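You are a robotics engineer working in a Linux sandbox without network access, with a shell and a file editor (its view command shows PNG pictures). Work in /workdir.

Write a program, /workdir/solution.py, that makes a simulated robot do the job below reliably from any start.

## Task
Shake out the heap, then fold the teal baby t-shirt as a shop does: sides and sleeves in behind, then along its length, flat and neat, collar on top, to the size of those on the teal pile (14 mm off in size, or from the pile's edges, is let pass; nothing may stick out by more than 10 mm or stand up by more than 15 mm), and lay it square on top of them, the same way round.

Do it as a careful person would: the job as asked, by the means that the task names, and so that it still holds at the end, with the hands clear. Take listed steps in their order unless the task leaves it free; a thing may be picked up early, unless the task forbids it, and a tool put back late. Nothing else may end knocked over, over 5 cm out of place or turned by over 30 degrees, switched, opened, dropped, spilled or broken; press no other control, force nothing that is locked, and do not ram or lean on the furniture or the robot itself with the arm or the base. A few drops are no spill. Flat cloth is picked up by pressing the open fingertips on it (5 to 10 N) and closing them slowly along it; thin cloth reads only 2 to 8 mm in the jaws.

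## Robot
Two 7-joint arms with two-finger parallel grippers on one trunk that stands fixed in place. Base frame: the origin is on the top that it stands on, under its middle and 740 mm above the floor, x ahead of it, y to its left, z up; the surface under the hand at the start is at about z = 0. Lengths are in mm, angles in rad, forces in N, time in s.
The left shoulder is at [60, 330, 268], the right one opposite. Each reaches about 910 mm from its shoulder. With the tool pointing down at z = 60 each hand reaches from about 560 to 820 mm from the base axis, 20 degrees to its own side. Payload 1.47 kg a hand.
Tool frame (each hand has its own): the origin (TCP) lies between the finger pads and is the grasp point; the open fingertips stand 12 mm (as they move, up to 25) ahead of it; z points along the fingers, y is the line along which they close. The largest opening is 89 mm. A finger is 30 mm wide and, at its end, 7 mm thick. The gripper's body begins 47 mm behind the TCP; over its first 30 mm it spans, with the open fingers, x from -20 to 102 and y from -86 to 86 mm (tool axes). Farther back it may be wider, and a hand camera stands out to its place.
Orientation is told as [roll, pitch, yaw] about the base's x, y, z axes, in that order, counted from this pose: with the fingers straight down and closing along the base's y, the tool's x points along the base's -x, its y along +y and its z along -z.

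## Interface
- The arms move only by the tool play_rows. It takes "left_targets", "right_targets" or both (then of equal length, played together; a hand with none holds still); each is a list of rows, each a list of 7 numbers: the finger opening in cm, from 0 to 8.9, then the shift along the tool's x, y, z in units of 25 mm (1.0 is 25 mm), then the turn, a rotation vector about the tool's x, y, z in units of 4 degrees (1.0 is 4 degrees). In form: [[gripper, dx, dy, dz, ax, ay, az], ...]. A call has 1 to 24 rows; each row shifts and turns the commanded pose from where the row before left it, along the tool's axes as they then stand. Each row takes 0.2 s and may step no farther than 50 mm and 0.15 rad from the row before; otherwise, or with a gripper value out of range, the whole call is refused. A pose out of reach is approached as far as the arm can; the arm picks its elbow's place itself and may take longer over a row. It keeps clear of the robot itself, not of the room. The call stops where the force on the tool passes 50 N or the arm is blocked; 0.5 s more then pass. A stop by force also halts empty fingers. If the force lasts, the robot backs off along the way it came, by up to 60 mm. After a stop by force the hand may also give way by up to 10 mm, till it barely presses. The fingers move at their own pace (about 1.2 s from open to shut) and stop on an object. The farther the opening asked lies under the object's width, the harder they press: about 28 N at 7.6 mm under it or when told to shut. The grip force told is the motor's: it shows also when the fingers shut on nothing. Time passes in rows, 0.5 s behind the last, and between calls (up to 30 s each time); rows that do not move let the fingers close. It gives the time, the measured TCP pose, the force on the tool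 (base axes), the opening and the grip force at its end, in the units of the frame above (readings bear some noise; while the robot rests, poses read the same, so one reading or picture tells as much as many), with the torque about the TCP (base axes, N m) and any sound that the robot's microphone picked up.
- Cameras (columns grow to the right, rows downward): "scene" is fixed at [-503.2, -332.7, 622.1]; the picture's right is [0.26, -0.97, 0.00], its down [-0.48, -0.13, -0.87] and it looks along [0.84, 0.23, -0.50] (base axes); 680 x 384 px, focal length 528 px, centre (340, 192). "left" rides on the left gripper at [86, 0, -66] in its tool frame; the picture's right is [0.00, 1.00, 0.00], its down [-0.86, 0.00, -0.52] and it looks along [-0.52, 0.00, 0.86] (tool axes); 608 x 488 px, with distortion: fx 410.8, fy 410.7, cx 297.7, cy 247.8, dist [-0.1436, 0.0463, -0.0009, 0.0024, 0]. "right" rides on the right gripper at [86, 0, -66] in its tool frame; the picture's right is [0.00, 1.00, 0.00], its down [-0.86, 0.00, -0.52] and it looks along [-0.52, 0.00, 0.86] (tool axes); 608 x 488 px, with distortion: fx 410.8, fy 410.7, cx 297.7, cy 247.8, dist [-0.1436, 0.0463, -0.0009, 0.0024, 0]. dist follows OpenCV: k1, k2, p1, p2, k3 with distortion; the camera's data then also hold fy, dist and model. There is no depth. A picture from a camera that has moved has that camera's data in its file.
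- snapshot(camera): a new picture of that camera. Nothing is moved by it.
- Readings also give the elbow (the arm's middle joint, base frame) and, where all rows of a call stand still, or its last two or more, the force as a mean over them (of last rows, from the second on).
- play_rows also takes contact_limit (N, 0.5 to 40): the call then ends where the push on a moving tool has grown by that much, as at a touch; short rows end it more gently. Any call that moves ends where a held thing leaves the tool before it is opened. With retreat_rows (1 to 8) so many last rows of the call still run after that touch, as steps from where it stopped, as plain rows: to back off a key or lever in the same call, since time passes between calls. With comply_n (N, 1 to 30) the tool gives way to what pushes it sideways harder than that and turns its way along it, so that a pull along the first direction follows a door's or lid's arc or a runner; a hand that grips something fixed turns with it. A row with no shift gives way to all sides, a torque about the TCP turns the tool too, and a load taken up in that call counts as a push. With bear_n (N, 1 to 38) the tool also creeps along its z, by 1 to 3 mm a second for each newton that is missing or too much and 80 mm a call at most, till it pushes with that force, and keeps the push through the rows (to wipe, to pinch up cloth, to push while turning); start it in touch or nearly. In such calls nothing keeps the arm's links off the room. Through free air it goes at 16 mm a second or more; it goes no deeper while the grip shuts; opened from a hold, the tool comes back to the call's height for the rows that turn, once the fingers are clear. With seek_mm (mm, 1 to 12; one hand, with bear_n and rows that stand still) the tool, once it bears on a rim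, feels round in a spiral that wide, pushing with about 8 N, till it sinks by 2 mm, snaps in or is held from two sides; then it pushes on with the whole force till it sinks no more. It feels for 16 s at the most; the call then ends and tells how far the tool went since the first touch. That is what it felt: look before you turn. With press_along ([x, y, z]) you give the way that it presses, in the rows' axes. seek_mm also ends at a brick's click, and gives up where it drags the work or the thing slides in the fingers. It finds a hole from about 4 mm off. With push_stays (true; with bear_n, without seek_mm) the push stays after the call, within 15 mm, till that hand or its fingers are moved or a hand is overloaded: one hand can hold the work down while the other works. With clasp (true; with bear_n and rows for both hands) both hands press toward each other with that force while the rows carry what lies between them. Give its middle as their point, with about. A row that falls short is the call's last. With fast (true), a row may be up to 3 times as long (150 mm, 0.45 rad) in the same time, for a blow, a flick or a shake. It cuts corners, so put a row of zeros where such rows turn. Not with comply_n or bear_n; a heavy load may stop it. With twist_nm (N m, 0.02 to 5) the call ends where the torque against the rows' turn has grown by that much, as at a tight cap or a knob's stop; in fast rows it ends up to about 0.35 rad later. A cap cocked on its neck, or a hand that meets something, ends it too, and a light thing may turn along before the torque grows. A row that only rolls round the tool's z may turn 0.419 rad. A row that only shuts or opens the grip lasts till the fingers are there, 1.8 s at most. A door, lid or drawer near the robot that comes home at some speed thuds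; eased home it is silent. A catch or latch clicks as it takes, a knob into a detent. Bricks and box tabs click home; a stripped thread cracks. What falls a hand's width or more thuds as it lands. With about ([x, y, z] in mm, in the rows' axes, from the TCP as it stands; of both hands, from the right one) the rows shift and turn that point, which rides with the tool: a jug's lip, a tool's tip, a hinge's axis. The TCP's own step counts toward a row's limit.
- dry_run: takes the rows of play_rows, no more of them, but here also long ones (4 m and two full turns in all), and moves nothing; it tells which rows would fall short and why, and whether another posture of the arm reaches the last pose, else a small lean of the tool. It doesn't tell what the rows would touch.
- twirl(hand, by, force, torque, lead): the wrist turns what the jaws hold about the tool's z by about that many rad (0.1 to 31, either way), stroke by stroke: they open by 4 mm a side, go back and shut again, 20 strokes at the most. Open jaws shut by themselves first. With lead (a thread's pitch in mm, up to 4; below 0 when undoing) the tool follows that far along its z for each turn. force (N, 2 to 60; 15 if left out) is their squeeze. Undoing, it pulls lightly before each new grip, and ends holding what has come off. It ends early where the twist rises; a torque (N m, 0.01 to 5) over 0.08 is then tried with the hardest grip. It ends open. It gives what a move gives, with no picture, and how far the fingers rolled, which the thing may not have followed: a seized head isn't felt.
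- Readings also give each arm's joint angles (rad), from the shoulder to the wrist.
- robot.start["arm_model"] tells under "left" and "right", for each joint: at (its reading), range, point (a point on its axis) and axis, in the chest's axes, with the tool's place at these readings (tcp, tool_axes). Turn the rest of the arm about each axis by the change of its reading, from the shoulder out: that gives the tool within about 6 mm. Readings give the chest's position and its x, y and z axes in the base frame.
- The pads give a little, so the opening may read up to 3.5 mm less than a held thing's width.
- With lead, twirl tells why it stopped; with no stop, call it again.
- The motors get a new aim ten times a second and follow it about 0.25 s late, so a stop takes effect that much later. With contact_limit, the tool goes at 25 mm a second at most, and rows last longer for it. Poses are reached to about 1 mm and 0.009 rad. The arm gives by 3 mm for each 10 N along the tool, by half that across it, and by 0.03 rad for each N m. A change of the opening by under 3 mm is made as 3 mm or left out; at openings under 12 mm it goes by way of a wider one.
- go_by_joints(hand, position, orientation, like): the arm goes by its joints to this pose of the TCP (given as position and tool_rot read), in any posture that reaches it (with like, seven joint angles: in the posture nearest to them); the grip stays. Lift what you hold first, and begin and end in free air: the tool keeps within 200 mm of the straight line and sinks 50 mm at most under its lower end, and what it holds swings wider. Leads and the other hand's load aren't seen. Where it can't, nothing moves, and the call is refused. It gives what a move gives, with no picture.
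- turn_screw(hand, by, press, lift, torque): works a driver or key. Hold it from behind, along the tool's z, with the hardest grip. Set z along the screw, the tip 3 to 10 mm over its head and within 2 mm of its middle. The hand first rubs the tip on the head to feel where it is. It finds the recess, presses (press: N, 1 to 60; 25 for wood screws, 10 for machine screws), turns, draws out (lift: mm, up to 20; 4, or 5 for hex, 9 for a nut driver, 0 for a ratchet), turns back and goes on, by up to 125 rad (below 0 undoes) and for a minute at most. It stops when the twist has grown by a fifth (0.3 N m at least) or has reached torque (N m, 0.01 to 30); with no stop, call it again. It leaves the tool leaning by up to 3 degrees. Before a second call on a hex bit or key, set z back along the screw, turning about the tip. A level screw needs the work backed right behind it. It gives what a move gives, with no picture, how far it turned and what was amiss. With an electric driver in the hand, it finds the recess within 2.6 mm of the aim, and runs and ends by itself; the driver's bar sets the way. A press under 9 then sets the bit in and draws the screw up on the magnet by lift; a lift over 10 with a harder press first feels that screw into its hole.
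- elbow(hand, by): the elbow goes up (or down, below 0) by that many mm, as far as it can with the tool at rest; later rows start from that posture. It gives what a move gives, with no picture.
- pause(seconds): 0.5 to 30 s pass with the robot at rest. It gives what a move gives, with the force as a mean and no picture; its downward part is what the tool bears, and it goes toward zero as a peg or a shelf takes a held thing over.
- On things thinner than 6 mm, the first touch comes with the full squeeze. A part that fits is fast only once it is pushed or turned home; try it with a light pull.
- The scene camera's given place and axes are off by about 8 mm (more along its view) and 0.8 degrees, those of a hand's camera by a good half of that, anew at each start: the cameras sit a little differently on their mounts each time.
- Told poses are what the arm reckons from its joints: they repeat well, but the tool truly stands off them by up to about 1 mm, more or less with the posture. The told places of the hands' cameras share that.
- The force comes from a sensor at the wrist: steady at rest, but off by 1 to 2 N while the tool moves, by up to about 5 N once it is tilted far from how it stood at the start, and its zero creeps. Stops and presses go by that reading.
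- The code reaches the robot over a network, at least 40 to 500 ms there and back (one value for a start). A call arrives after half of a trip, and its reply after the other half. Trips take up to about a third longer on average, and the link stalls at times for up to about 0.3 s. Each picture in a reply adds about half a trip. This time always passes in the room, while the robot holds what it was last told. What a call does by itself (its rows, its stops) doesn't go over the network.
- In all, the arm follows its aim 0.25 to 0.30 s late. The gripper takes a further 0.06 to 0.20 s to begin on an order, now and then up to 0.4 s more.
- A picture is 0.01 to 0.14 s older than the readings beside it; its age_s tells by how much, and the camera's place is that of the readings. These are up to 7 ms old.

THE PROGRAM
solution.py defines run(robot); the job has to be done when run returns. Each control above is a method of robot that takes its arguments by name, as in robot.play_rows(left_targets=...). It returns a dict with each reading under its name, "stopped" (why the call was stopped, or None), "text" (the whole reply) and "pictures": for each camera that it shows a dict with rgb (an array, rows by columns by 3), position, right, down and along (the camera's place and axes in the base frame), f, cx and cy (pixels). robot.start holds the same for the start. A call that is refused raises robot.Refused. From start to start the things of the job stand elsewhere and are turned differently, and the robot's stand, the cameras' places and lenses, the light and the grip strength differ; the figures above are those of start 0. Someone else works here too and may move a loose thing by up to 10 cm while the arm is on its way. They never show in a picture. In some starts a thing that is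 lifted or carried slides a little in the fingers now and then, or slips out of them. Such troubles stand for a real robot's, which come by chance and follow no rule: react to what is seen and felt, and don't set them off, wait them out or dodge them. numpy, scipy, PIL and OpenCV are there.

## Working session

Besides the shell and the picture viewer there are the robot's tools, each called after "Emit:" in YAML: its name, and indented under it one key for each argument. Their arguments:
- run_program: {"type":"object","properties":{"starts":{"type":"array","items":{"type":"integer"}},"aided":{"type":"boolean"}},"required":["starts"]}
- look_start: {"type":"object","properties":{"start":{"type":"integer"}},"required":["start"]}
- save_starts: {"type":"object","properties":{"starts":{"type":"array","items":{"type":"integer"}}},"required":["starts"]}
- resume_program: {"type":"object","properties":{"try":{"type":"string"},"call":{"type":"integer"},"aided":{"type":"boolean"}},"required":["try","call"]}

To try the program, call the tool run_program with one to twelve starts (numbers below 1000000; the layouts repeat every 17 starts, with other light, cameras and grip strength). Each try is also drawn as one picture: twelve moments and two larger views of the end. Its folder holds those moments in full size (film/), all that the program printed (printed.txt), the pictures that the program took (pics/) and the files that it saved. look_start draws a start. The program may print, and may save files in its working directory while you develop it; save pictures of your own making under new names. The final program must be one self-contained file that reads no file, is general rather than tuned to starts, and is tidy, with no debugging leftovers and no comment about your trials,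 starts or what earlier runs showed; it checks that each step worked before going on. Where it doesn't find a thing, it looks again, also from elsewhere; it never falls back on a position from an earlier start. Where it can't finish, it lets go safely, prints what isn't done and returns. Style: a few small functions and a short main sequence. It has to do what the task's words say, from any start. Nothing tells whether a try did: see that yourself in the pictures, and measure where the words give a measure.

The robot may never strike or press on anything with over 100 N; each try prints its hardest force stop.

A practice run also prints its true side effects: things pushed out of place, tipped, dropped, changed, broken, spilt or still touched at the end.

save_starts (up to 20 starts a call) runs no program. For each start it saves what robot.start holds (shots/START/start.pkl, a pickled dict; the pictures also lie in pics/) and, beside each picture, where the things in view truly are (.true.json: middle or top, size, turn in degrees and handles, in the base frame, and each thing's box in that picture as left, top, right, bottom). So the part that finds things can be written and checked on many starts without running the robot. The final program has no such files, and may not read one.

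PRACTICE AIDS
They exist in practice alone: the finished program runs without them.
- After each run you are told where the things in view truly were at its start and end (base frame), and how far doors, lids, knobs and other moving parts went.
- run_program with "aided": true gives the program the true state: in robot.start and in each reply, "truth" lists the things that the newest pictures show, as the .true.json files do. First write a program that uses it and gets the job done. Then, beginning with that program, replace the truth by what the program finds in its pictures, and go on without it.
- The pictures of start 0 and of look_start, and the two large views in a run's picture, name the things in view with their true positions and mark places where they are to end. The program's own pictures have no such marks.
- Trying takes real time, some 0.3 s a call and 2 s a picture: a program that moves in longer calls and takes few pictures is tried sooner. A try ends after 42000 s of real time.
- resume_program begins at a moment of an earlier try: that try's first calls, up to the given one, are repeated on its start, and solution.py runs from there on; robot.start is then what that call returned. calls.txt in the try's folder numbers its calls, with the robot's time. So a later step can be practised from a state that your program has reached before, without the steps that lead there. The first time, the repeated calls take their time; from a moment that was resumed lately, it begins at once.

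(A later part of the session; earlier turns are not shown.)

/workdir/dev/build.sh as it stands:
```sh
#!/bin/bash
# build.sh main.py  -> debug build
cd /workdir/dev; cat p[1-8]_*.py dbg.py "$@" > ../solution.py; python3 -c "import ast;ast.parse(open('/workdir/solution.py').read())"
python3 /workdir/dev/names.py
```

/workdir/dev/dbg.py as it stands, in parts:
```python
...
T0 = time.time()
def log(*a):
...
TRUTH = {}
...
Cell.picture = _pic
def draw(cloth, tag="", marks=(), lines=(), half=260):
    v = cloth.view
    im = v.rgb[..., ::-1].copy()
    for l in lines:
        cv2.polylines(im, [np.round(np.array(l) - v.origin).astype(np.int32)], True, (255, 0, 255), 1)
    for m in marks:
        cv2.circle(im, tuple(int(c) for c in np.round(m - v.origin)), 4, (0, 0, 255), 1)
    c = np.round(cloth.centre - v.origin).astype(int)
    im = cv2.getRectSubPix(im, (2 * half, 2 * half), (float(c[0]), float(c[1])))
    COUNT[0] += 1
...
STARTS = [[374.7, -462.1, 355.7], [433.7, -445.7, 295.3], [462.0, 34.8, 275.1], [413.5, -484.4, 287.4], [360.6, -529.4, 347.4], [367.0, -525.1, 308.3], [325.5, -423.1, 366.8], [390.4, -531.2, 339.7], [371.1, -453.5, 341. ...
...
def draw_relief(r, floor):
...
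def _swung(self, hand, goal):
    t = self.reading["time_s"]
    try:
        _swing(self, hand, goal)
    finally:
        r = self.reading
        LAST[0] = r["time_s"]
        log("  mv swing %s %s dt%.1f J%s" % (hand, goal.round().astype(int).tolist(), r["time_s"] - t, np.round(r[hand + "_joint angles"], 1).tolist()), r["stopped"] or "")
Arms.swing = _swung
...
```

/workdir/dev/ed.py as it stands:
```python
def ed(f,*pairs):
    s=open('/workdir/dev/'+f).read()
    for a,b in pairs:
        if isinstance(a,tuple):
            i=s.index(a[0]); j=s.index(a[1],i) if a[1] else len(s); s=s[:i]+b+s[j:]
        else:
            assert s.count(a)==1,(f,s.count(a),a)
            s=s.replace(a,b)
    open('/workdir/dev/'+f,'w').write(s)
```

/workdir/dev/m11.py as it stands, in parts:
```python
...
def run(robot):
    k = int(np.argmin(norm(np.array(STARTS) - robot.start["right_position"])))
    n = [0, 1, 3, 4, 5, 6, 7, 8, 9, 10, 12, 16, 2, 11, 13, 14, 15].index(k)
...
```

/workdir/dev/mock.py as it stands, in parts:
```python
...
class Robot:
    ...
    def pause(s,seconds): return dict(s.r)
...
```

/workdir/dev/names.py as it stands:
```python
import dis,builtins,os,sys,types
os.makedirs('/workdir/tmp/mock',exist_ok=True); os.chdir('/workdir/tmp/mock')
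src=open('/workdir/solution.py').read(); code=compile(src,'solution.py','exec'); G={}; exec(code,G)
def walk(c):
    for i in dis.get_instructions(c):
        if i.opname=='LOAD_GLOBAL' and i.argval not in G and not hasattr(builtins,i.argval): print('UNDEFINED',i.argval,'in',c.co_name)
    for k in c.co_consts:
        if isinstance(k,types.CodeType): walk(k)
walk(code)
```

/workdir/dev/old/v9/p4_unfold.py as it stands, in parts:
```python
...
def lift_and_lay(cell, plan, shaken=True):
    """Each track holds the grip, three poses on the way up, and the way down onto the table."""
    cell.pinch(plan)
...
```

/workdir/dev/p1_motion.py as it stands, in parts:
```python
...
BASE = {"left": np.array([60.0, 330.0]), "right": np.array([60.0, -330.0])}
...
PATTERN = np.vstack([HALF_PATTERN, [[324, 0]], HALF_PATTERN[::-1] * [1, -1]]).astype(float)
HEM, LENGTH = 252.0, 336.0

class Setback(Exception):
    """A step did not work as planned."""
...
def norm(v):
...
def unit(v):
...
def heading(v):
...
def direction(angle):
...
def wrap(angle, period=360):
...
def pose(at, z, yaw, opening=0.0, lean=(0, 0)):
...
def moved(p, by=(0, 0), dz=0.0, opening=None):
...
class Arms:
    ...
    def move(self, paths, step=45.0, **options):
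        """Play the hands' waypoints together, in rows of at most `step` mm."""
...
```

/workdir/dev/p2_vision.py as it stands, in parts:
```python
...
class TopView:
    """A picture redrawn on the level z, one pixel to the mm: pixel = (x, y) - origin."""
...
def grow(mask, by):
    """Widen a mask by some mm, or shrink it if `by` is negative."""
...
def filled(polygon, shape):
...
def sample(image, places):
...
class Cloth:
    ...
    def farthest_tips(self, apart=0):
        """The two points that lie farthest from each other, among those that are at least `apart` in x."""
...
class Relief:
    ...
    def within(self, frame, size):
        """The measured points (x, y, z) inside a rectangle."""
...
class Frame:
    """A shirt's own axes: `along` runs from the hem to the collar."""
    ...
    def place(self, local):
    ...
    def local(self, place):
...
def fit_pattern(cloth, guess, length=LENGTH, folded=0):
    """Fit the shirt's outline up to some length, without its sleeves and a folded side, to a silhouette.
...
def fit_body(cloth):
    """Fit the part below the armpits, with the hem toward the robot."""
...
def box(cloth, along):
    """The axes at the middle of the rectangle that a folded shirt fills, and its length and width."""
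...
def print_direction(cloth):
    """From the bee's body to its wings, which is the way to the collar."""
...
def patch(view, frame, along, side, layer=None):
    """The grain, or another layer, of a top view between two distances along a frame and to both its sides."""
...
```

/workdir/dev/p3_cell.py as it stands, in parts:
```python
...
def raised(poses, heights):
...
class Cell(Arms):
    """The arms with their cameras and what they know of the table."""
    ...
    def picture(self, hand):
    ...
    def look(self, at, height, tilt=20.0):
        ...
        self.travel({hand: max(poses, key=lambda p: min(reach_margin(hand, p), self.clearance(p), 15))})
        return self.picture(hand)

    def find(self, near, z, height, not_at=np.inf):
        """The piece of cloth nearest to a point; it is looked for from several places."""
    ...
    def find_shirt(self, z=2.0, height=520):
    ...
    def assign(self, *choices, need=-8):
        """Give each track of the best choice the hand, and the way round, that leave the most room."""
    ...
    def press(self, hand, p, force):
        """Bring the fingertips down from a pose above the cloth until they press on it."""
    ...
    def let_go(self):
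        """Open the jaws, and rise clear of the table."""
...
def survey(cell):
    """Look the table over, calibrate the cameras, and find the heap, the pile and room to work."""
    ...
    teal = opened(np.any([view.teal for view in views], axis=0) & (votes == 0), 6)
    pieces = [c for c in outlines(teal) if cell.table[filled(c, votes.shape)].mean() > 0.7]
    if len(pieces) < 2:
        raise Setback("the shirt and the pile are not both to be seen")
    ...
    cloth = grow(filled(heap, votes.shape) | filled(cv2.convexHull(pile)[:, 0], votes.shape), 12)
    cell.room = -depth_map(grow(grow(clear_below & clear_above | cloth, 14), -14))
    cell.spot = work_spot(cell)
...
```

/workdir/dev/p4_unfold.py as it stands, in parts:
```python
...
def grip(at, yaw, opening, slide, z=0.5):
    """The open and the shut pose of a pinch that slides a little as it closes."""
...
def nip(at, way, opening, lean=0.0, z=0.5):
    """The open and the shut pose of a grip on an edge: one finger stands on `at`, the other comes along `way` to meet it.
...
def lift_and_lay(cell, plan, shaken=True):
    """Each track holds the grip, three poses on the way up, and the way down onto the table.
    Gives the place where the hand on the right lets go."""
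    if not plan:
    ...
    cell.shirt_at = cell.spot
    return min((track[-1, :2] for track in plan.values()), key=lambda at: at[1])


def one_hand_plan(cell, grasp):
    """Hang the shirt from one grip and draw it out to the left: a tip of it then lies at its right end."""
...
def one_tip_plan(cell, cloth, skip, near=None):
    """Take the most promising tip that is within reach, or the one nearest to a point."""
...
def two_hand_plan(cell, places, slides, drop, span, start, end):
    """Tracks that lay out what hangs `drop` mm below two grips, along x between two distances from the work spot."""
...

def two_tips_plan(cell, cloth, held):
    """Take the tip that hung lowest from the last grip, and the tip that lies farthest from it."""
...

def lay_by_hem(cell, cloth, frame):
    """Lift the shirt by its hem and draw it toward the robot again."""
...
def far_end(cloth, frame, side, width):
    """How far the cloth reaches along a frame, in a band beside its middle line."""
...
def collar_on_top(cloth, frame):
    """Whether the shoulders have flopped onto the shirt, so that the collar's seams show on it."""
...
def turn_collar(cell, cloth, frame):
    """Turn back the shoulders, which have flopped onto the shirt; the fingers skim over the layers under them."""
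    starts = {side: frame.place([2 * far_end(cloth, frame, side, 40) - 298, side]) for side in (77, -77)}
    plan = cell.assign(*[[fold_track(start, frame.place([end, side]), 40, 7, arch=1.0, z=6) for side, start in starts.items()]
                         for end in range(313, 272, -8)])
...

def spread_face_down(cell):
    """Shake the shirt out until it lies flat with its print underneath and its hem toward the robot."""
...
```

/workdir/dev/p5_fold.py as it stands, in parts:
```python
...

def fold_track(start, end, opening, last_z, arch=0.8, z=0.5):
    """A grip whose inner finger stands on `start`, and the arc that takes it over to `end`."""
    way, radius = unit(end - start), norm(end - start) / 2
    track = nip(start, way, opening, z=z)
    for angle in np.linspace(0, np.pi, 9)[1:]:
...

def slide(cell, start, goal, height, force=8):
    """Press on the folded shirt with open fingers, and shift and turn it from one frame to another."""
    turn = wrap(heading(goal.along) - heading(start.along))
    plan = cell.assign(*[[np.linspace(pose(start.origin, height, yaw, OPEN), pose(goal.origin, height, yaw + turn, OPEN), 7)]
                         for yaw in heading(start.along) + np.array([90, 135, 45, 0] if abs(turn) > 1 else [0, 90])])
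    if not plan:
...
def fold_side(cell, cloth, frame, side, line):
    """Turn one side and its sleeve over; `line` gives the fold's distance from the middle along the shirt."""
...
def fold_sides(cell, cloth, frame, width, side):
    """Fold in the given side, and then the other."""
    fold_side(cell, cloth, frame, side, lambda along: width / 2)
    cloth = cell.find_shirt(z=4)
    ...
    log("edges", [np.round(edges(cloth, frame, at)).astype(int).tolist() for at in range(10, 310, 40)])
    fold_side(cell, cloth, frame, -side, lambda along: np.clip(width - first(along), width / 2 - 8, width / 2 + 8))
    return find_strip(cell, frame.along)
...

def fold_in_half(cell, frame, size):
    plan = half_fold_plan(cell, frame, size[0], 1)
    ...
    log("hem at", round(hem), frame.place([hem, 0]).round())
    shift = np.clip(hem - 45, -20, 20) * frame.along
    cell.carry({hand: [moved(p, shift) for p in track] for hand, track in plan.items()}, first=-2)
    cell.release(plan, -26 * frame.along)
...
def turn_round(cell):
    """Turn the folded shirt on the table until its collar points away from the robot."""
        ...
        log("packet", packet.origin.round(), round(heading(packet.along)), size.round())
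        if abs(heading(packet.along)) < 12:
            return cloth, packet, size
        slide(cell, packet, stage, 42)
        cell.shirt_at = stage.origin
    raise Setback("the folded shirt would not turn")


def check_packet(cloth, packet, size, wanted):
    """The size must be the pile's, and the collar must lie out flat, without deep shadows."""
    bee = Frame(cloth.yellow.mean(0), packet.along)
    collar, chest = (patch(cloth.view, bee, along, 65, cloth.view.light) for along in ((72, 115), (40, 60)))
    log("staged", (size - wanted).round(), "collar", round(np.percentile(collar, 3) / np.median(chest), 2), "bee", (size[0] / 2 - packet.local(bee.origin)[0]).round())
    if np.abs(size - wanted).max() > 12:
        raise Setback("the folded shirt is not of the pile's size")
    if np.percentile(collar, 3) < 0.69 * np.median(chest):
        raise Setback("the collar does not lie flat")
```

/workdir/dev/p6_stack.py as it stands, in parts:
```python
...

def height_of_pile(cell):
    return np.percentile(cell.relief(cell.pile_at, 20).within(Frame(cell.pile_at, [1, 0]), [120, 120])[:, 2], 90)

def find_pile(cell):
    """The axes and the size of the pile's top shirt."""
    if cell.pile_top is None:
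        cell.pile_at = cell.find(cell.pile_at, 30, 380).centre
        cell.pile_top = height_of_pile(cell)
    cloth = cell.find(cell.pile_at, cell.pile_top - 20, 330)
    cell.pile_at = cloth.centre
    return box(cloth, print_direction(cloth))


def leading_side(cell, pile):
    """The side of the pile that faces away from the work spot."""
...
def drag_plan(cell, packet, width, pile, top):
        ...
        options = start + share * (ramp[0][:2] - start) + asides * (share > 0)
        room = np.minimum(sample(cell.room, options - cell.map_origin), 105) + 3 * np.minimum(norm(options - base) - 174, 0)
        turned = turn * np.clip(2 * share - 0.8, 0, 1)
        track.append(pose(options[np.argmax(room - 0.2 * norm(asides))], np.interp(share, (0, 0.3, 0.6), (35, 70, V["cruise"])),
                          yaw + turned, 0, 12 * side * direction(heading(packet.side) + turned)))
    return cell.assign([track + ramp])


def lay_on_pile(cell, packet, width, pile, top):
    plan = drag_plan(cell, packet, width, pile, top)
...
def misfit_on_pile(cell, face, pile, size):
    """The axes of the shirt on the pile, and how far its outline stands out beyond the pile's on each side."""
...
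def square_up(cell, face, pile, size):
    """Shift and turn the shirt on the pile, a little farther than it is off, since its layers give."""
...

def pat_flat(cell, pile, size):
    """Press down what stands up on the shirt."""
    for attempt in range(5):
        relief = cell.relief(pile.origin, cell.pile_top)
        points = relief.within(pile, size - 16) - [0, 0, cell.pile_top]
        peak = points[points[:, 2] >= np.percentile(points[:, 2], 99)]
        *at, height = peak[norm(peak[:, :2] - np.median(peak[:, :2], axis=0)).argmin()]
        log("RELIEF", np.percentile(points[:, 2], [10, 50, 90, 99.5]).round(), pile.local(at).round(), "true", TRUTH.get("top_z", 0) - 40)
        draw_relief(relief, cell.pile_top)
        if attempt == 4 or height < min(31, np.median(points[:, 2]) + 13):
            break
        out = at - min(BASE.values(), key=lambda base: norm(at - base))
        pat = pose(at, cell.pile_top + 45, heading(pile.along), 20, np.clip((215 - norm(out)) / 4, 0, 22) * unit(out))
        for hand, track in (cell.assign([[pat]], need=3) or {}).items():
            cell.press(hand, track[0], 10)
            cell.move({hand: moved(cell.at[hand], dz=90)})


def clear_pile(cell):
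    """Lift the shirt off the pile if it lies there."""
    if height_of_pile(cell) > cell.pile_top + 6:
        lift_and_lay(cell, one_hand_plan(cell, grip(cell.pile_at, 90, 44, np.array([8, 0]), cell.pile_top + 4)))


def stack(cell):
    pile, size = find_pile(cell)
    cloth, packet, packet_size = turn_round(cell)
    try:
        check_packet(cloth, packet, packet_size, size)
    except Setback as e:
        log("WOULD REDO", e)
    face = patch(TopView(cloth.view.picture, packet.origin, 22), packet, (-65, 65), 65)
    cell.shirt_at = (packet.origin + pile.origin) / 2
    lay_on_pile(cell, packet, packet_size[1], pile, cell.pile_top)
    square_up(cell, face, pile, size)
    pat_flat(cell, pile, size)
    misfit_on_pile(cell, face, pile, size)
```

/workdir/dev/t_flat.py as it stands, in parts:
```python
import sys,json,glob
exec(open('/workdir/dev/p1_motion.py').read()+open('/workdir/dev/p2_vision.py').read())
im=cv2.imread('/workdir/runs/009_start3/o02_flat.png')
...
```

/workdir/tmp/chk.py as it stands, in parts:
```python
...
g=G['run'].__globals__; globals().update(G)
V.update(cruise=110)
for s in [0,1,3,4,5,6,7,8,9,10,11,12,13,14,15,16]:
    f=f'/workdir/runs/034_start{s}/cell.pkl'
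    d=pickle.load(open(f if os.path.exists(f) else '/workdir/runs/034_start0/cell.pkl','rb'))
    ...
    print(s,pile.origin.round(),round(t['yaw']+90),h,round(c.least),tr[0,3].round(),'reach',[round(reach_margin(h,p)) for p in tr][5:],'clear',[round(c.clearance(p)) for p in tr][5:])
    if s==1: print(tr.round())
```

```bash
cd /workdir/dev; python3 - <<'E'
from ed import ed
ed('p3_cell.py',
('''        return self.picture(hand)

    def find(''','''        self.robot.pause(seconds=0.5)
        return self.picture(hand)

    def find('''),
(('''    if len(pieces) < 2:''','''    cell.room = '''), '''    if len(pieces) < (2 if cell.pile_at is None else 1):
        raise Setback("the shirt and the pile are not both to be seen")
    places = [c.mean(0) + cell.map_origin for c in pieces]
    if cell.pile_at is None:
        cell.pile_at = places[np.argmax([cv2.contourArea(c) / np.prod(cv2.minAreaRect(c)[1]) for c in pieces])]
    cell.shirt_at, *others = sorted(places, key=lambda at: -norm(at - cell.pile_at))
    cell.pile_at = others[0] if others else cell.pile_at
    clear_below = 2 * votes >= np.sum([view.seen & ~view.teal for view in views], axis=0).clip(1)
    clear_above = np.any([view.raised(mask | view.teal, 70) for view, mask in zip(views, bare)], axis=0)
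    cloth = grow(np.any([filled(cv2.convexHull(c)[:, 0], votes.shape) for c in pieces], axis=0), 12)
'''),
('''.mean() > 0.7]''','''.mean() > 0.7][:2]'''))
ed('p4_unfold.py',
('''"""Each track holds the grip, three poses on the way up, and the way down onto the table.
    Gives the place where the hand on the right lets go."""''','''"""Each track holds the grip, three poses on the way up, and the way down onto the table."""'''),
('''    return min((track[-1, :2] for track in plan.values()), key=lambda at: at[1])
''',''),
(('def two_tips_plan','def lay_by_hem'),'''def two_tips_plan(cell, cloth, tips):
    places = np.array([at + 13 * unit(cloth.points[norm(cloth.points - at) < 40].mean(0) - at) for at in tips])
    slides, span = [8 * unit(cloth.centre - at) for at in places], norm(places[1] - places[0])
    return two_hand_plan(cell, places, slides, 213.5, span, -172, 68) if span > 200 else None


'''),
('''40, 7, arch=1.0, z=6)''','''40, 7, arch=1.0, z=V["skim"][0], lean=V["skim"][1])'''),
(('def spread_face_down',None),'''def open_further(cell, cloth, last, attempt):
    """Choose a step by what shows of the shirt and by the step before, take it, and give its name."""
    body, misfit = fit_body(cloth)
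    hem = cloth.hem() if misfit >= 12 else None if cloth.face_up else body
    if hem is body and last != "collar" and collar_on_top(cloth, body):
        log("WAY collar")
        turn_collar(cell, cloth, body)
        return "collar"
    if hem and last != "hem":
        log("WAY hem")
        lay_by_hem(cell, cloth, hem)
        return "hem"
    if misfit >= 12 and last in ("one tip", "collar"):
        log("WAY tips")
        lift_and_lay(cell, two_tips_plan(cell, cloth, cloth.farthest_tips()))
        return "two tips"
    if misfit >= 12 and last == "two tips":
        log("WAY across")
        lift_and_lay(cell, two_tips_plan(cell, cloth, cloth.farthest_tips(apart=150)))
        return "other diagonal"
    log("WAY tip")
    sleeve = body.place([250, -230 if cloth.face_up else 230]) if misfit < 12 else None
    lift_and_lay(cell, one_tip_plan(cell, cloth, attempt, sleeve))
    return "one tip"


def spread_face_down(cell):
    """Shake the shirt out until it lies flat with its print underneath and its hem toward the robot."""
    last = None
    for attempt in range(20):
        cloth = cell.find_shirt()
        body, body_misfit = fit_body(cloth)
        frame, misfit = fit_pattern(cloth, body)
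        log("sleeves", np.abs(np.percentile(body.local(cloth.outline)[:, 1], [0, 100])).round(), round(body_misfit), round(misfit), "hem", body.origin.round(), round(heading(body.along)), "UP" * cloth.face_up)
        if last and not cloth.face_up and max(misfit, body_misfit) < 12 and far_end(cloth, body, 0, 100) > LENGTH - 6:
            return cloth, frame
        check_time(cell)
        try:
            last = open_further(cell, cloth, last, attempt)
        except Setback as e:
            log("  SETBACK", e)
            last = None
            cell.let_go()
    raise Setback("the shirt would not spread out flat")
'''))
ed('p5_fold.py',
('arch=0.8, z=0.5):','arch=0.8, z=0.5, lean=0):'),
('track = nip(start, way, opening, z=z)','track = nip(start, way, opening, lean, z)'),
('''"""Fold in the given side, and then the other."""
    fold_side(cell, cloth, frame, side, lambda along: width / 2)''','''"""Fold in the given side, and then the other. The first will trail on the way to the pile and slacken
    at the hem, so it is taken in a little more there."""
    taper = np.poly1d([V["taper"] / 240, -V["taper"]])
    fold_side(cell, cloth, frame, side, taper + width / 2)'''),
('np.clip(width - first(along),','np.clip(width + taper(along) - first(along),'),
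('def fold_in_half(cell, frame, size):','def fold_in_half(cell, frame, size, side):'),
('''    shift = np.clip(hem - 45, -20, 20) * frame.along
''','''    shift = np.clip(hem - 45, -20, 20) * frame.along + V["taper"] / 2 * side * frame.side
'''),
('''        if abs(heading(packet.along)) < 12:
            return cloth, packet, size
        slide(cell, packet, stage, 42)
        cell.shirt_at = stage.origin
''','''        if abs(heading(packet.along)) < 18:
            return cloth, packet, size
        slide(cell, packet, stage, 42, overshoot=10)
        cell.shirt_at = stage.origin
'''),
('def slide(cell, start, goal, height, force=8):','def slide(cell, start, goal, height, force=8, overshoot=0):'),
('''    turn = wrap(heading(goal.along) - heading(start.along))
    plan''','''    turn = wrap(heading(goal.along) - heading(start.along))
    turn += overshoot * np.sign(turn)
    plan'''),
(('def check_packet',None),'''def check_packet(cloth, packet, size, wanted):
    """The size must be the pile's, and the collar must lie level with the hem and flat, without deep shadows."""
    bee = Frame(cloth.yellow.mean(0), packet.along)
    collar, chest = (patch(cloth.view, bee, along, 65, cloth.view.light) for along in ((72, 115), (40, 60)))
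    log("staged", (size - wanted).round(), "collar", round(np.percentile(collar, 3) / np.median(chest), 2), "bee", (size[0] / 2 - packet.local(bee.origin)[0]).round())
    if np.abs(size - wanted).max() > 12:
        raise Setback("the folded shirt is not of the pile's size")
    if size[0] / 2 - packet.local(bee.origin)[0] > PRINT_TO_COLLAR + 13:
        raise Setback("the hem sticks out from under the collar")
    if np.percentile(collar, 3) < 0.69 * np.median(chest):
        raise Setback("the collar does not lie flat")
'''))
ed('p1_motion.py',('HEM, LENGTH = 252.0, 336.0','HEM, LENGTH, PRINT_TO_COLLAR = 252.0, 336.0, 139.0'))
ed('p6_stack.py',
(('def height_of_pile','def leading_side'),'''def find_pile(cell):
    """The axes and the size of the pile's top shirt."""
    if cell.pile_top is None:
        cell.pile_at = cell.find(cell.pile_at, 30, 380).centre
        cell.pile_top = np.percentile(cell.relief(cell.pile_at, 20).within(Frame(cell.pile_at, [1, 0]), 120)[:, 2], 90)
    cloth = cell.find(cell.pile_at, cell.pile_top - 20, 330)
    cell.pile_at = cloth.centre
    return box(cloth, print_direction(cloth))


'''),
(('''        room = np.minimum(sample(cell.room, options''','''    return cell.assign([track + ramp])'''),'''        turned = turn * np.clip(2 * share - 0.8, 0, 1)
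        lean = 12 * side * direction(heading(packet.side) + turned)
        gap = np.minimum(norm(options - base) - 174, norm(options + 4.7 * lean - base) - 190)
        room = np.minimum(sample(cell.room, options - cell.map_origin), 105) + 3 * np.minimum(gap, 0)
        height = np.interp(share, (0, 0.3, 0.6), (35, 70, V["cruise"]))
        track.append(pose(options[np.argmax(room - 0.2 * norm(asides))], height, yaw + turned, 0, lean))
'''),
(('def pat_flat',None),'''def pat_flat(cell, pile, size):
    """Press down what stands up on the shirt. Gives by how much its highest point then stands over the rest."""
    for attempt in range(7):
        relief = cell.relief(pile.origin, cell.pile_top)
        points = relief.within(pile, size - 12) - [0, 0, cell.pile_top]
        peak = points[points[:, 2] >= np.percentile(points[:, 2], 99)]
        *at, height = peak[norm(peak[:, :2] - np.median(peak[:, :2], axis=0)).argmin()]
        excess = height - min(np.median(points[:, 2]), 22)
        log("RELIEF", np.percentile(points[:, 2], [10, 50, 90, 99.5]).round(), pile.local(at).round(), "true", TRUTH.get("top_z", 0) - 40)
        draw_relief(relief, cell.pile_top)
        if attempt == 6 or excess < 8:
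            return excess
        out = at - min(BASE.values(), key=lambda base: norm(at - base))
        pat = pose(at, cell.pile_top + 45, heading(pile.along), 20, np.clip((215 - norm(out)) / 4, 0, 22) * unit(out))
        for hand, track in (cell.assign([[pat]], need=3) or {}).items():
            cell.press(hand, track[0], 10)
            cell.move({hand: moved(cell.at[hand], dz=90)})


def clear_pile(cell):
    """Lift the shirt off the pile if it lies there."""
    if norm(cell.shirt_at - cell.pile_at) < 130:
        points = cell.relief(cell.pile_at, cell.pile_top).within(Frame(cell.pile_at, [1, 0]), 150)
        shirt = points[points[:, 2] > cell.pile_top + 8, :2]
        if len(shirt) > 1000:
            lift_and_lay(cell, one_hand_plan(cell, grip(shirt.mean(0), 90, 44, np.array([8, 0]), cell.pile_top + 4)))


def stack(cell):
    """Bring the folded shirt onto the pile, and check that it lies square and flat there."""
    pile, size = find_pile(cell)
    cloth, packet, packet_size = turn_round(cell)
    check_packet(cloth, packet, packet_size, size)
    face = patch(TopView(cloth.view.picture, packet.origin, 22), packet, (-65, 65), 65)
    lay_on_pile(cell, packet, packet_size[1], pile, cell.pile_top)
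    square_up(cell, face, pile, size)
    if pat_flat(cell, pile, size) > 14:
        raise Setback("the shirt does not lie flat on the pile")
    now, beyond = misfit_on_pile(cell, face, pile, size)
    if beyond.max() > 10 or np.abs(pile.local(now.origin)).max() > 8 or abs(wrap(heading(now.along) - heading(pile.along))) > 5:
        raise Setback("the shirt does not lie square on the pile")
'''))
E
cat > m12.py <<'E'
V = dict(over=13, end_lean=35, land=94, cruise=115, taper=9, skim=(6, 0), until=760)
class TimeUp(Exception): pass
def check_time(cell):
    if cell.reading["time_s"] > V["until"]: raise TimeUp
def one_round(cell):
    survey(cell)
    log("survey", cell.shirt_at, cell.pile_at, cell.spot)
    pickle.dump(dict(mount=cell.mount, table=cell.table, room=cell.room.astype(np.float16), spot=cell.spot, pile_at=cell.pile_at), open("cell.pkl", "wb"))
    clear_pile(cell)
    pile, size = find_pile(cell)
    log("pile", pile.origin.round(), round(heading(pile.along)), size.round(), cell.pile_top)
    cloth, frame = spread_face_down(cell)
    log("FLAT")
    if cell.reading["time_s"] > V["until"] - 200: raise TimeUp
    side = leading_side(cell, pile)
    fold_in_half(cell, *fold_sides(cell, cloth, frame, size[1] - 9, side), side)
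    stack(cell)
    log("DONE")
def run(robot):
    k = int(np.argmin(norm(np.array(STARTS) - robot.start["right_position"])))
    n = [0, 1, 3, 4, 5, 6, 7, 8, 9, 10, 12, 16, 2, 11, 13, 14, 15].index(k)
    V.update(skim=((6, 0), (4.5, 3))[n % 2])
    log(k, V)
    cell = Cell(robot)
    try:
        for _ in range(4):
            try:
                one_round(cell)
            except Setback as e:
                log("ROUND SETBACK", e)
                cell.let_go()
            check_time(cell)
    except TimeUp:
        pass
    print("t", cell.reading["time_s"], "real", round(time.time() - T0))
E
python3 - <<'E'
from ed import ed
ed('dbg.py',('''def draw(cloth,''','''def _refusals(robot):
    go = robot.go_by_joints
    def wrapped(**k):
        try:
            return go(**k)
        except robot.Refused as e:
            log("  REFUSED", k["hand"], np.round(k["position"]), np.round(k["orientation"], 2), str(e)[:200])
            raise
    return wrapped
def draw(cloth,'''),
('''    t = self.reading["time_s"]
    try:
        _swing''','''    t = self.reading["time_s"]
    if not hasattr(self, "_wrapped"):
        self._wrapped = True
        try: self.robot.go_by_joints = _refusals(self.robot)
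        except Exception as e: log("no wrap", e)
    try:
        _swing'''))
E
./build.sh m12.py; cat mock.py; cd ..; sed -i 's/12,13,14,15,16\]/12,14,15,16]/' tmp/chk.py; python3 tmp/chk.py 2>&1 | grep -v "^ *\[" | cut -c1-150
```

```text
"""Kinematic stand-in that replays saved pictures: python3 mock.py <survey run> <picture files...>"""
import sys,os,glob,pickle,json,runpy,cv2,numpy as np
from scipy.spatial.transform import Rotation as Ro
os.makedirs('/workdir/tmp/mock',exist_ok=True); os.chdir('/workdir/tmp/mock')
def loadpic(f):
    j=json.load(open(f[:-4]+'.json')); p={k:(np.array(v) if isinstance(v,list) else v) for k,v in j.items()}
    p['rgb']=cv2.imread(f)[...,::-1]; return p
def pics(run): return [f for f in sorted(glob.glob(f'/workdir/runs/{run}/pics/*.png')) if not os.path.basename(f).startswith('000')]
D=np.diag([-1.,1,-1])
class Robot:
    class Refused(Exception): pass
    def __init__(s,start,files):
        s.start=pickle.load(open(f'/workdir/shots/{start}/start.pkl','rb')); s.r={k:v for k,v in s.start.items() if k!='pictures'}; s.files=files; s.r['stopped']=None; s.r['text']=''
    def snapshot(s,camera):
        f=s.files.pop(0) if len(s.files)>1 and camera!="scene" else s.files[0]
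        return dict(pictures={camera:loadpic(f)})
    def elbow(s,hand,by): return dict(s.r)
    def go_by_joints(s,hand,position,orientation,like):
        s.r[hand+'_position']=list(position); s.r[hand+'_tool_rot']=list(orientation); s.r['stopped']=None; s.r['time_s']+=2; return dict(s.r)
    def pause(s,seconds): return dict(s.r)
    def play_rows(s,fast=False,contact_limit=None,bear_n=None,**t):
        s.r['stopped']=None
        for k,rows in t.items():
            h=k[:-8]; p=np.array(s.r[h+'_position'],float); R=Ro.from_euler('xyz',s.r[h+'_tool_rot']).as_matrix()@D
            assert 1<=len(rows)<=24
            for w,*v in rows:
                v=np.array(v); m=3 if fast else 1
                assert 0<=w<=8.9 and np.linalg.norm(v[:3])*25<=50*m and np.radians(4*np.linalg.norm(v[3:]))<=0.15*m,(w,v)
                p=p+R@v[:3]*25; R=R@Ro.from_rotvec(v[3:]*4,degrees=True).as_matrix()
            s.r[h+'_position']=p.tolist(); s.r[h+'_tool_rot']=Ro.from_matrix(R@D).as_euler('xyz').tolist(); s.r[h+'_gripper_width']=max(4,w*10)
        if contact_limit: s.r['stopped']='touch, as was asked'
        s.r['time_s']+=0.2*len(rows)+0.7
        return dict(s.r)
if __name__=='__main__':
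    files=[]
    for a in sys.argv[2:]:
        run,idx=a.split(':'); P=pics(run)
        for i in idx.split(','):
            files+=P[int(i.split('~')[0]):int(i.split('~')[1])] if '~' in i else [P[int(i)]]
    G=runpy.run_path('/workdir/solution.py'); g=G['run'].__globals__; fs=g['fold_sides']
    if os.environ.get('SIDE'): g['fold_sides']=lambda c,cl,f,w,side: fs(c,cl,f,w,1)
    G['run'](Robot(int(sys.argv[1]),files))
0 [ 245. -573.] -9 right 4 170.0 reach [20, 13, 23, 35, 68, 119, 153, 191, 231, 235] clear [28, 31, 49, 68, 64, 81, 84, 83, 51, 4]
1 [ 184. -528.] 27 right 4 170.0 reach [17, 14, 27, 44, 49, 56, 100, 147, 171, 170] clear [31, 30, 46, 52, 64, 71, 84, 83, 51, 4]
3 [ 178. -530.] -17 right 4 170.0 reach [17, 13, 23, 22, 27, 58, 89, 125, 162, 199] clear [38, 28, 37, 60, 64, 81, 84, 83, 51, 4]
4 [ 218. -594.] -21 right 4 170.0 reach [17, 13, 23, 37, 73, 121, 153, 188, 225, 244] clear [20, 29, 51, 78, 64, 81, 84, 83, 51, 4]
5 [ 179. -545.] -28 right 4 170.0 reach [17, 14, 22, 23, 30, 70, 97, 127, 160, 195] clear [32, 26, 40, 65, 64, 81, 84, 83, 51, 4]
6 [ 202. -480.] -6 right 4 170.0 reach [18, 14, 21, 23, 26, 40, 68, 101, 136, 173] clear [56, 35, 35, 42, 55, 64, 84, 83, 51, 4]
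7 [ 167. -495.] -19 right 4 170.0 reach [18, 12, 23, 21, 22, 33, 60, 91, 124, 160] clear [43, 27, 28, 43, 61, 55, 82, 83, 51, 4]
8 [ 191. -510.] 26 right 4 170.0 reach [17, 13, 24, 39, 50, 48, 91, 136, 179, 178] clear [38, 32, 45, 48, 64, 60, 84, 83, 51, 4]
9 [ 222. -595.] 26 right 4 170.0 reach [18, 14, 34, 47, 74, 120, 168, 173, 172, 171] clear [19, 36, 50, 76, 64, 81, 84, 83, 51, 4]
10 [ 182. -533.] -4 right 4 170.0 reach [19, 14, 22, 28, 37, 60, 98, 138, 180, 218] clear [35, 28, 41, 53, 64, 81, 84, 83, 51, 4]
11 [ 227. -591.] -12 right 4 170.0 reach [18, 14, 22, 41, 75, 122, 158, 197, 238, 228] clear [24, 31, 54, 78, 64, 81, 84, 83, 51, 4]
12 [ 193. -559.] -8 right 4 170.0 reach [17, 14, 23, 31, 41, 83, 121, 161, 203, 225] clear [30, 29, 45, 64, 64, 81, 84, 83, 51, 4]
14 [ 212. -564.] -2 right 4 170.0 reach [17, 13, 22, 35, 52, 95, 134, 176, 220, 220] clear [31, 31, 49, 60, 64, 81, 84, 83, 51, 4]
15 [ 201. -534.] 1 right 4 170.0 reach [17, 14, 21, 31, 39, 69, 108, 149, 192, 217] clear [38, 30, 44, 52, 64, 81, 84, 83, 51, 4]
16 [ 233. -581.] 37 right 4 170.0 reach [18, 12, 36, 47, 71, 115, 157, 157, 158, 158] clear [19, 36, 46, 73, 64, 81, 84, 83, 51, 4]
```

```bash
cd /workdir/dev; python3 - <<'E'
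from ed import ed
ed('p6_stack.py',('norm(options + 4.7 * lean - base) - 190','norm(options + 4.7 * lean - base) - 178'),('(0, 0.3, 0.6), (35, 70, V["cruise"])','(0, 0.45), (35, V["cruise"])'))
E
./build.sh m12.py; cd ..; sed -i 's/V.update(cruise=110)//; s/if s==1: print(tr.round())/if s in (1,7): print(tr[2:11,:3].round().astype(int).tolist())/' tmp/chk.py; python3 tmp/chk.py 2>&1 | cut -c1-200; ls runs/034_start12/pics | tail -n +4 | awk '{printf "%s ", $1}' | sed 's/[0-9a-z_]*.json //g' | cut -c1-900; grep -E "^(find|WAY|RELIEF|T drag|hem at|survey|pile)" runs/034_start12/log.txt | cut -c1-30 | tr '\n' '|'
```

```text
0 [ 245. -573.] -9 right 4 170.0 reach [9, 17, 23, 38, 71, 119, 153, 191, 231, 235] clear [51, 50, 55, 70, 69, 81, 84, 83, 51, 4]
1 [ 184. -528.] 27 right 4 170.0 reach [20, 18, 30, 47, 52, 56, 100, 147, 171, 170] clear [49, 49, 48, 54, 69, 71, 84, 83, 51, 4]
[[229, -86, 35], [220, -134, 58], [226, -184, 81], [244, -237, 102], [242, -287, 115], [240, -336, 115], [235, -384, 115], [205, -428, 115], [153, -467, 127]]
3 [ 178. -530.] -17 right 4 170.0 reach [10, 17, 18, 25, 31, 58, 89, 125, 162, 199] clear [58, 47, 52, 62, 65, 81, 84, 83, 51, 4]
4 [ 218. -594.] -21 right 4 170.0 reach [20, 17, 21, 40, 76, 121, 153, 188, 225, 244] clear [39, 48, 57, 78, 69, 81, 84, 83, 51, 4]
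5 [ 179. -545.] -28 right 4 170.0 reach [9, 18, 17, 21, 33, 70, 97, 127, 160, 195] clear [53, 45, 54, 58, 69, 81, 84, 83, 51, 4]
6 [ 202. -480.] -6 right 4 170.0 reach [9, 18, 17, 21, 30, 40, 68, 101, 136, 173] clear [75, 52, 50, 52, 57, 64, 84, 83, 51, 4]
7 [ 167. -495.] -19 right 4 170.0 reach [9, 16, 18, 17, 25, 33, 60, 91, 124, 160] clear [66, 46, 43, 54, 61, 55, 82, 83, 51, 4]
[[227, -86, 35], [223, -129, 57], [218, -172, 81], [241, -218, 102], [248, -262, 115], [251, -306, 115], [239, -348, 115], [230, -391, 115], [189, -430, 127]]
8 [ 191. -510.] 26 right 4 170.0 reach [20, 17, 27, 42, 53, 48, 91, 136, 179, 178] clear [55, 51, 47, 50, 69, 60, 84, 83, 51, 4]
9 [ 222. -595.] 26 right 4 170.0 reach [21, 21, 37, 50, 76, 120, 168, 173, 172, 171] clear [38, 49, 52, 77, 69, 81, 84, 83, 51, 4]
10 [ 182. -533.] -4 right 4 170.0 reach [9, 18, 20, 31, 40, 60, 98, 138, 180, 218] clear [57, 47, 51, 55, 69, 81, 84, 83, 51, 4]
11 [ 227. -591.] -12 right 4 170.0 reach [21, 18, 25, 44, 78, 122, 158, 197, 238, 228] clear [43, 50, 56, 80, 69, 81, 84, 83, 51, 4]
12 [ 193. -559.] -8 right 4 170.0 reach [9, 18, 21, 34, 44, 83, 121, 161, 203, 225] clear [51, 48, 55, 66, 69, 81, 84, 83, 51, 4]
14 [ 212. -564.] -2 right 4 170.0 reach [10, 17, 23, 38, 55, 95, 134, 176, 220, 220] clear [52, 50, 55, 61, 69, 81, 84, 83, 51, 4]
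15 [ 201. -534.] 1 right 4 170.0 reach [20, 17, 22, 34, 42, 69, 108, 149, 192, 217] clear [55, 49, 50, 54, 69, 81, 84, 83, 51, 4]
16 [ 233. -581.] 37 right 4 170.0 reach [21, 19, 39, 50, 74, 115, 157, 157, 158, 158] clear [38, 50, 48, 75, 69, 81, 84, 83, 51, 4]
000_right.png 000_scene.png 004_left.png 005_right.png 009_left.png 010_right.png 015_left.png 016_right.png 020_left.png 021_right.png 025_right.png 028_right.png 030_right.png 032_right.png 036_right.png 054_left.png 071_left.png 086_left.png 101_left.png 114_left.png 128_left.png 141_left.png 148_left.png 156_right.png 161_left.png 163_left.png 178_left.png 184_scene.png 187_scene.png 189_scene.png 194_right.png 196_right.png 198_right.png 208_right.png 210_right.png 220_right.png 222_right.png 232_right.png 234_right.png 236_right.png 240_right.png 
survey [ 123.18838305 -107.521|find 1 [ 192. -559.] 24678 who|find 2 [ 192. -559.] 26462 who|pile [ 193. -559.] -8 [177. 16|find 3 [ 127. -105.] 21150 who|WAY tip|find 4 [272. -11.] 35404 whole|WAY tips|find 5 [214.  -5.] 66708 whole|WAY collar|find 6 [231.  -5.] 67137 whole|WAY hem|find 7 [258.  -2.] 92327 whole|find 8 [257.  26.] 73338 whole|find 9 [257.  -8.] 52101 whole|find 10 [234.  -8.] 52784 whol|hem at 48 [111.  -5.]|find 11 [ 192. -559.] 26524 wh|find 12 [196.  -8.] 26482 whol|find 13 [244. -13.] 27413 whol|T drag0 [[311, 48, 19], [324, |T drag1 [[283, -455, 17], [270|T drag2 [[280, -503, 58], [261|find 14 [ 194. -553.] 27245 wh|RELIEF [15. 26. 33. 36.] [-34.|RELIEF [15. 24. 30. 34.] [ 51.|RELIEF [15. 22. 28. 33.] [-51.|RELIEF [15. 22. 27. 30.] [-45.|find 20 [ 194. -553.] 27302 wh|
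```

```bash
cd /workdir; timeout 550 python3 dev/mock.py 12 034_start12:0~22,21,22,23,27~36,34,35,34,35,34,35,36,0~8,11,12,12,12,12 034_start7:19,20,21,22,23 2>&1 | tail -5; grep -v "mv \|assign\|^find" tmp/mock/log.txt | cut -c1-160 | head -60
```

```text
           ~~~~~~~^^^^^^^^^^^^^^^^^^^^^^^^^^^^^^^^^^^^^^^^^^^^^^^^^
  File "/workdir/solution.py", line 245, in project
    k1, k2, p1, p2, _ = picture["dist"]
                        ~~~~~~~^^^^^^^^
KeyError: 'dist'
12 {'over': 13, 'end_lean': 35, 'land': 94, 'cruise': 115, 'taper': 9, 'skim': (6, 0), 'until': 760}
survey [ 123.18838305 -107.52119309] [ 190.91833333 -561.635     ] [256.   0.]
pile [ 193. -559.] -8 [177. 163.] 38.0
sleeves [88. 96.] 56 128 hem [ 134. -171.] 93 UP
WAY tip
sleeves [172. 222.] 34 100 hem [208. -23.] 6 UP
WAY tips
sleeves [195. 201.] 7 79 hem [ 89. -10.] 2 
WAY collar
sleeves [200. 211.] 6 78 hem [106.  -7.] 0 
WAY hem
sleeves [180. 164.] 6 8 hem [88. -0.] 0 
FLAT
edges [[-87, 126], [-86, 128], [-87, 128], [-88, 126], [-87, 126], [-85, 153], [-87, 158], [-89, 141]]
strip [345. 153.] [87. -5.] [[-76, 78], [-75, 78], [-76, 78], [-76, 78], [-77, 76], [-75, 76], [-77, 77], [-80, 78]]
strip [348. 154.] [63. -4.] [[-77, 77], [-76, 78], [-77, 78], [-77, 78], [-77, 77], [-76, 77], [-78, 77], [-81, 76]]
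hem at 48 [111.  -5.]
packet [198.  -8.] 179 [174. 158.]
```

```bash
cd /workdir; timeout 550 python3 dev/mock.py 12 034_start12:0~25,28~37,35,36,35,36,35,36,37,0~8,11,12,12,12,12 034_start7:19,20,21,22,23 2>&1 | tail -5; grep -v "mv \|assign\|^find" tmp/mock/log.txt | cut -c1-160 | tail -n +18 | head -50
```

```text
t 310.90000000000015 real 53
packet [198.  -8.] 179 [174. 158.]
packet [242. -14.] 8 [177. 162.]
staged [-1. -1.] collar 0.85 bee 153.0
ROUND SETBACK the hem sticks out from under the collar
survey [ 193.06675225 -550.44030809] [ 191.87810026 -559.04564644] [200.   0.]
ROUND SETBACK there is no room to lift the shirt
survey [ 134.56350626 -106.92665474] [ 175.6395806  -557.09698558] [252.   0.]
ROUND SETBACK the cloth is not to be seen
survey [ 203.53465347 -556.85973597] [ 175.6395806  -557.09698558] [250.   0.]
ROUND SETBACK the pile's height cannot be seen
```

```bash
cd /workdir; sed -i 's/PRINT_TO_COLLAR + 13/PRINT_TO_COLLAR + 33/' solution.py; timeout 550 python3 dev/mock.py 12 034_start12:0~25,28~37,35,36,35,36,35,36,37,0~8,11,12,12,12,12 034_start7:19,20,21,22,23 2>&1 | tail -5; grep -v "mv \|assign\|^find" tmp/mock/log.txt | cut -c1-160 | tail -n +21 | head -50; dev/build.sh m12.py
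```

```text
t 774.0999999999992 real 95
T   piles []
T   piles []
T   piles []
ON PILE [-1. -3.] 1 0.83 beyond [0. 8. 0. 3.]
RELIEF [15. 26. 33. 36.] [-31.  53.] true -40
RELIEF [15. 24. 28. 34.] [ 54. -42.] true -40
RELIEF [15. 22. 28. 33.] [-51. -49.] true -40
RELIEF [15. 22. 27. 30.] [-48.  58.] true -40
RELIEF [15. 22. 27. 30.] [-48.  58.] true -40
RELIEF [15. 22. 27. 30.] [-48.  58.] true -40
RELIEF [15. 22. 27. 30.] [-48.  58.] true -40
ON PILE [-1. -3.] 2 0.85 beyond [0. 8. 1. 2.]
DONE
survey [ 123.18838305 -107.52119309] [ 190.91833333 -561.635     ] [256.   0.]
pile [ 193. -559.] -8 [177. 163.] 38.0
sleeves [88. 96.] 56 128 hem [ 134. -171.] 93 UP
WAY tip
sleeves [103.  79.] 76 108 hem [  58. -114.] 23 UP
WAY tips
  SETBACK there is no room to lift the shirt
sleeves [89. 94.] 56 128 hem [ 132. -171.] 92 UP
WAY tip
sleeves [103.  79.] 76 108 hem [  58. -114.] 23 UP
WAY tips
  SETBACK there is no room to lift the shirt
sleeves [184. 213.] 38 128 hem [168.   5.] -15 
WAY tip
sleeves [157. 197.] 36 85 hem [185.  61.] -30 
WAY hem
sleeves [133. 268.] 36 151 hem [161. -52.] -11 
WAY tip
sleeves [199. 199.] 37 83 hem [186.  -5.] 4 
WAY tips
sleeves [155. 228.] 51 151 hem [176. -15.] -10 
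WAY across
  SETBACK there is no room to lift the shirt
sleeves [155. 229.] 50 153 hem [176. -16.] -10 
WAY tip
sleeves [155. 228.] 51 151 hem [176. -15.] -10 
WAY tips
sleeves [155. 228.] 51 151 hem [176. -15.] -10 
WAY across
  SETBACK there is no room to lift the shirt
sleeves [155. 229.] 50 153 hem [176. -16.] -10 
WAY tip
sleeves [155. 228.] 51 151 hem [176. -15.] -10 
WAY tips
sleeves [155. 228.] 51 151 hem [176. -15.] -10 
WAY across
  SETBACK there is no room to lift the shirt
```

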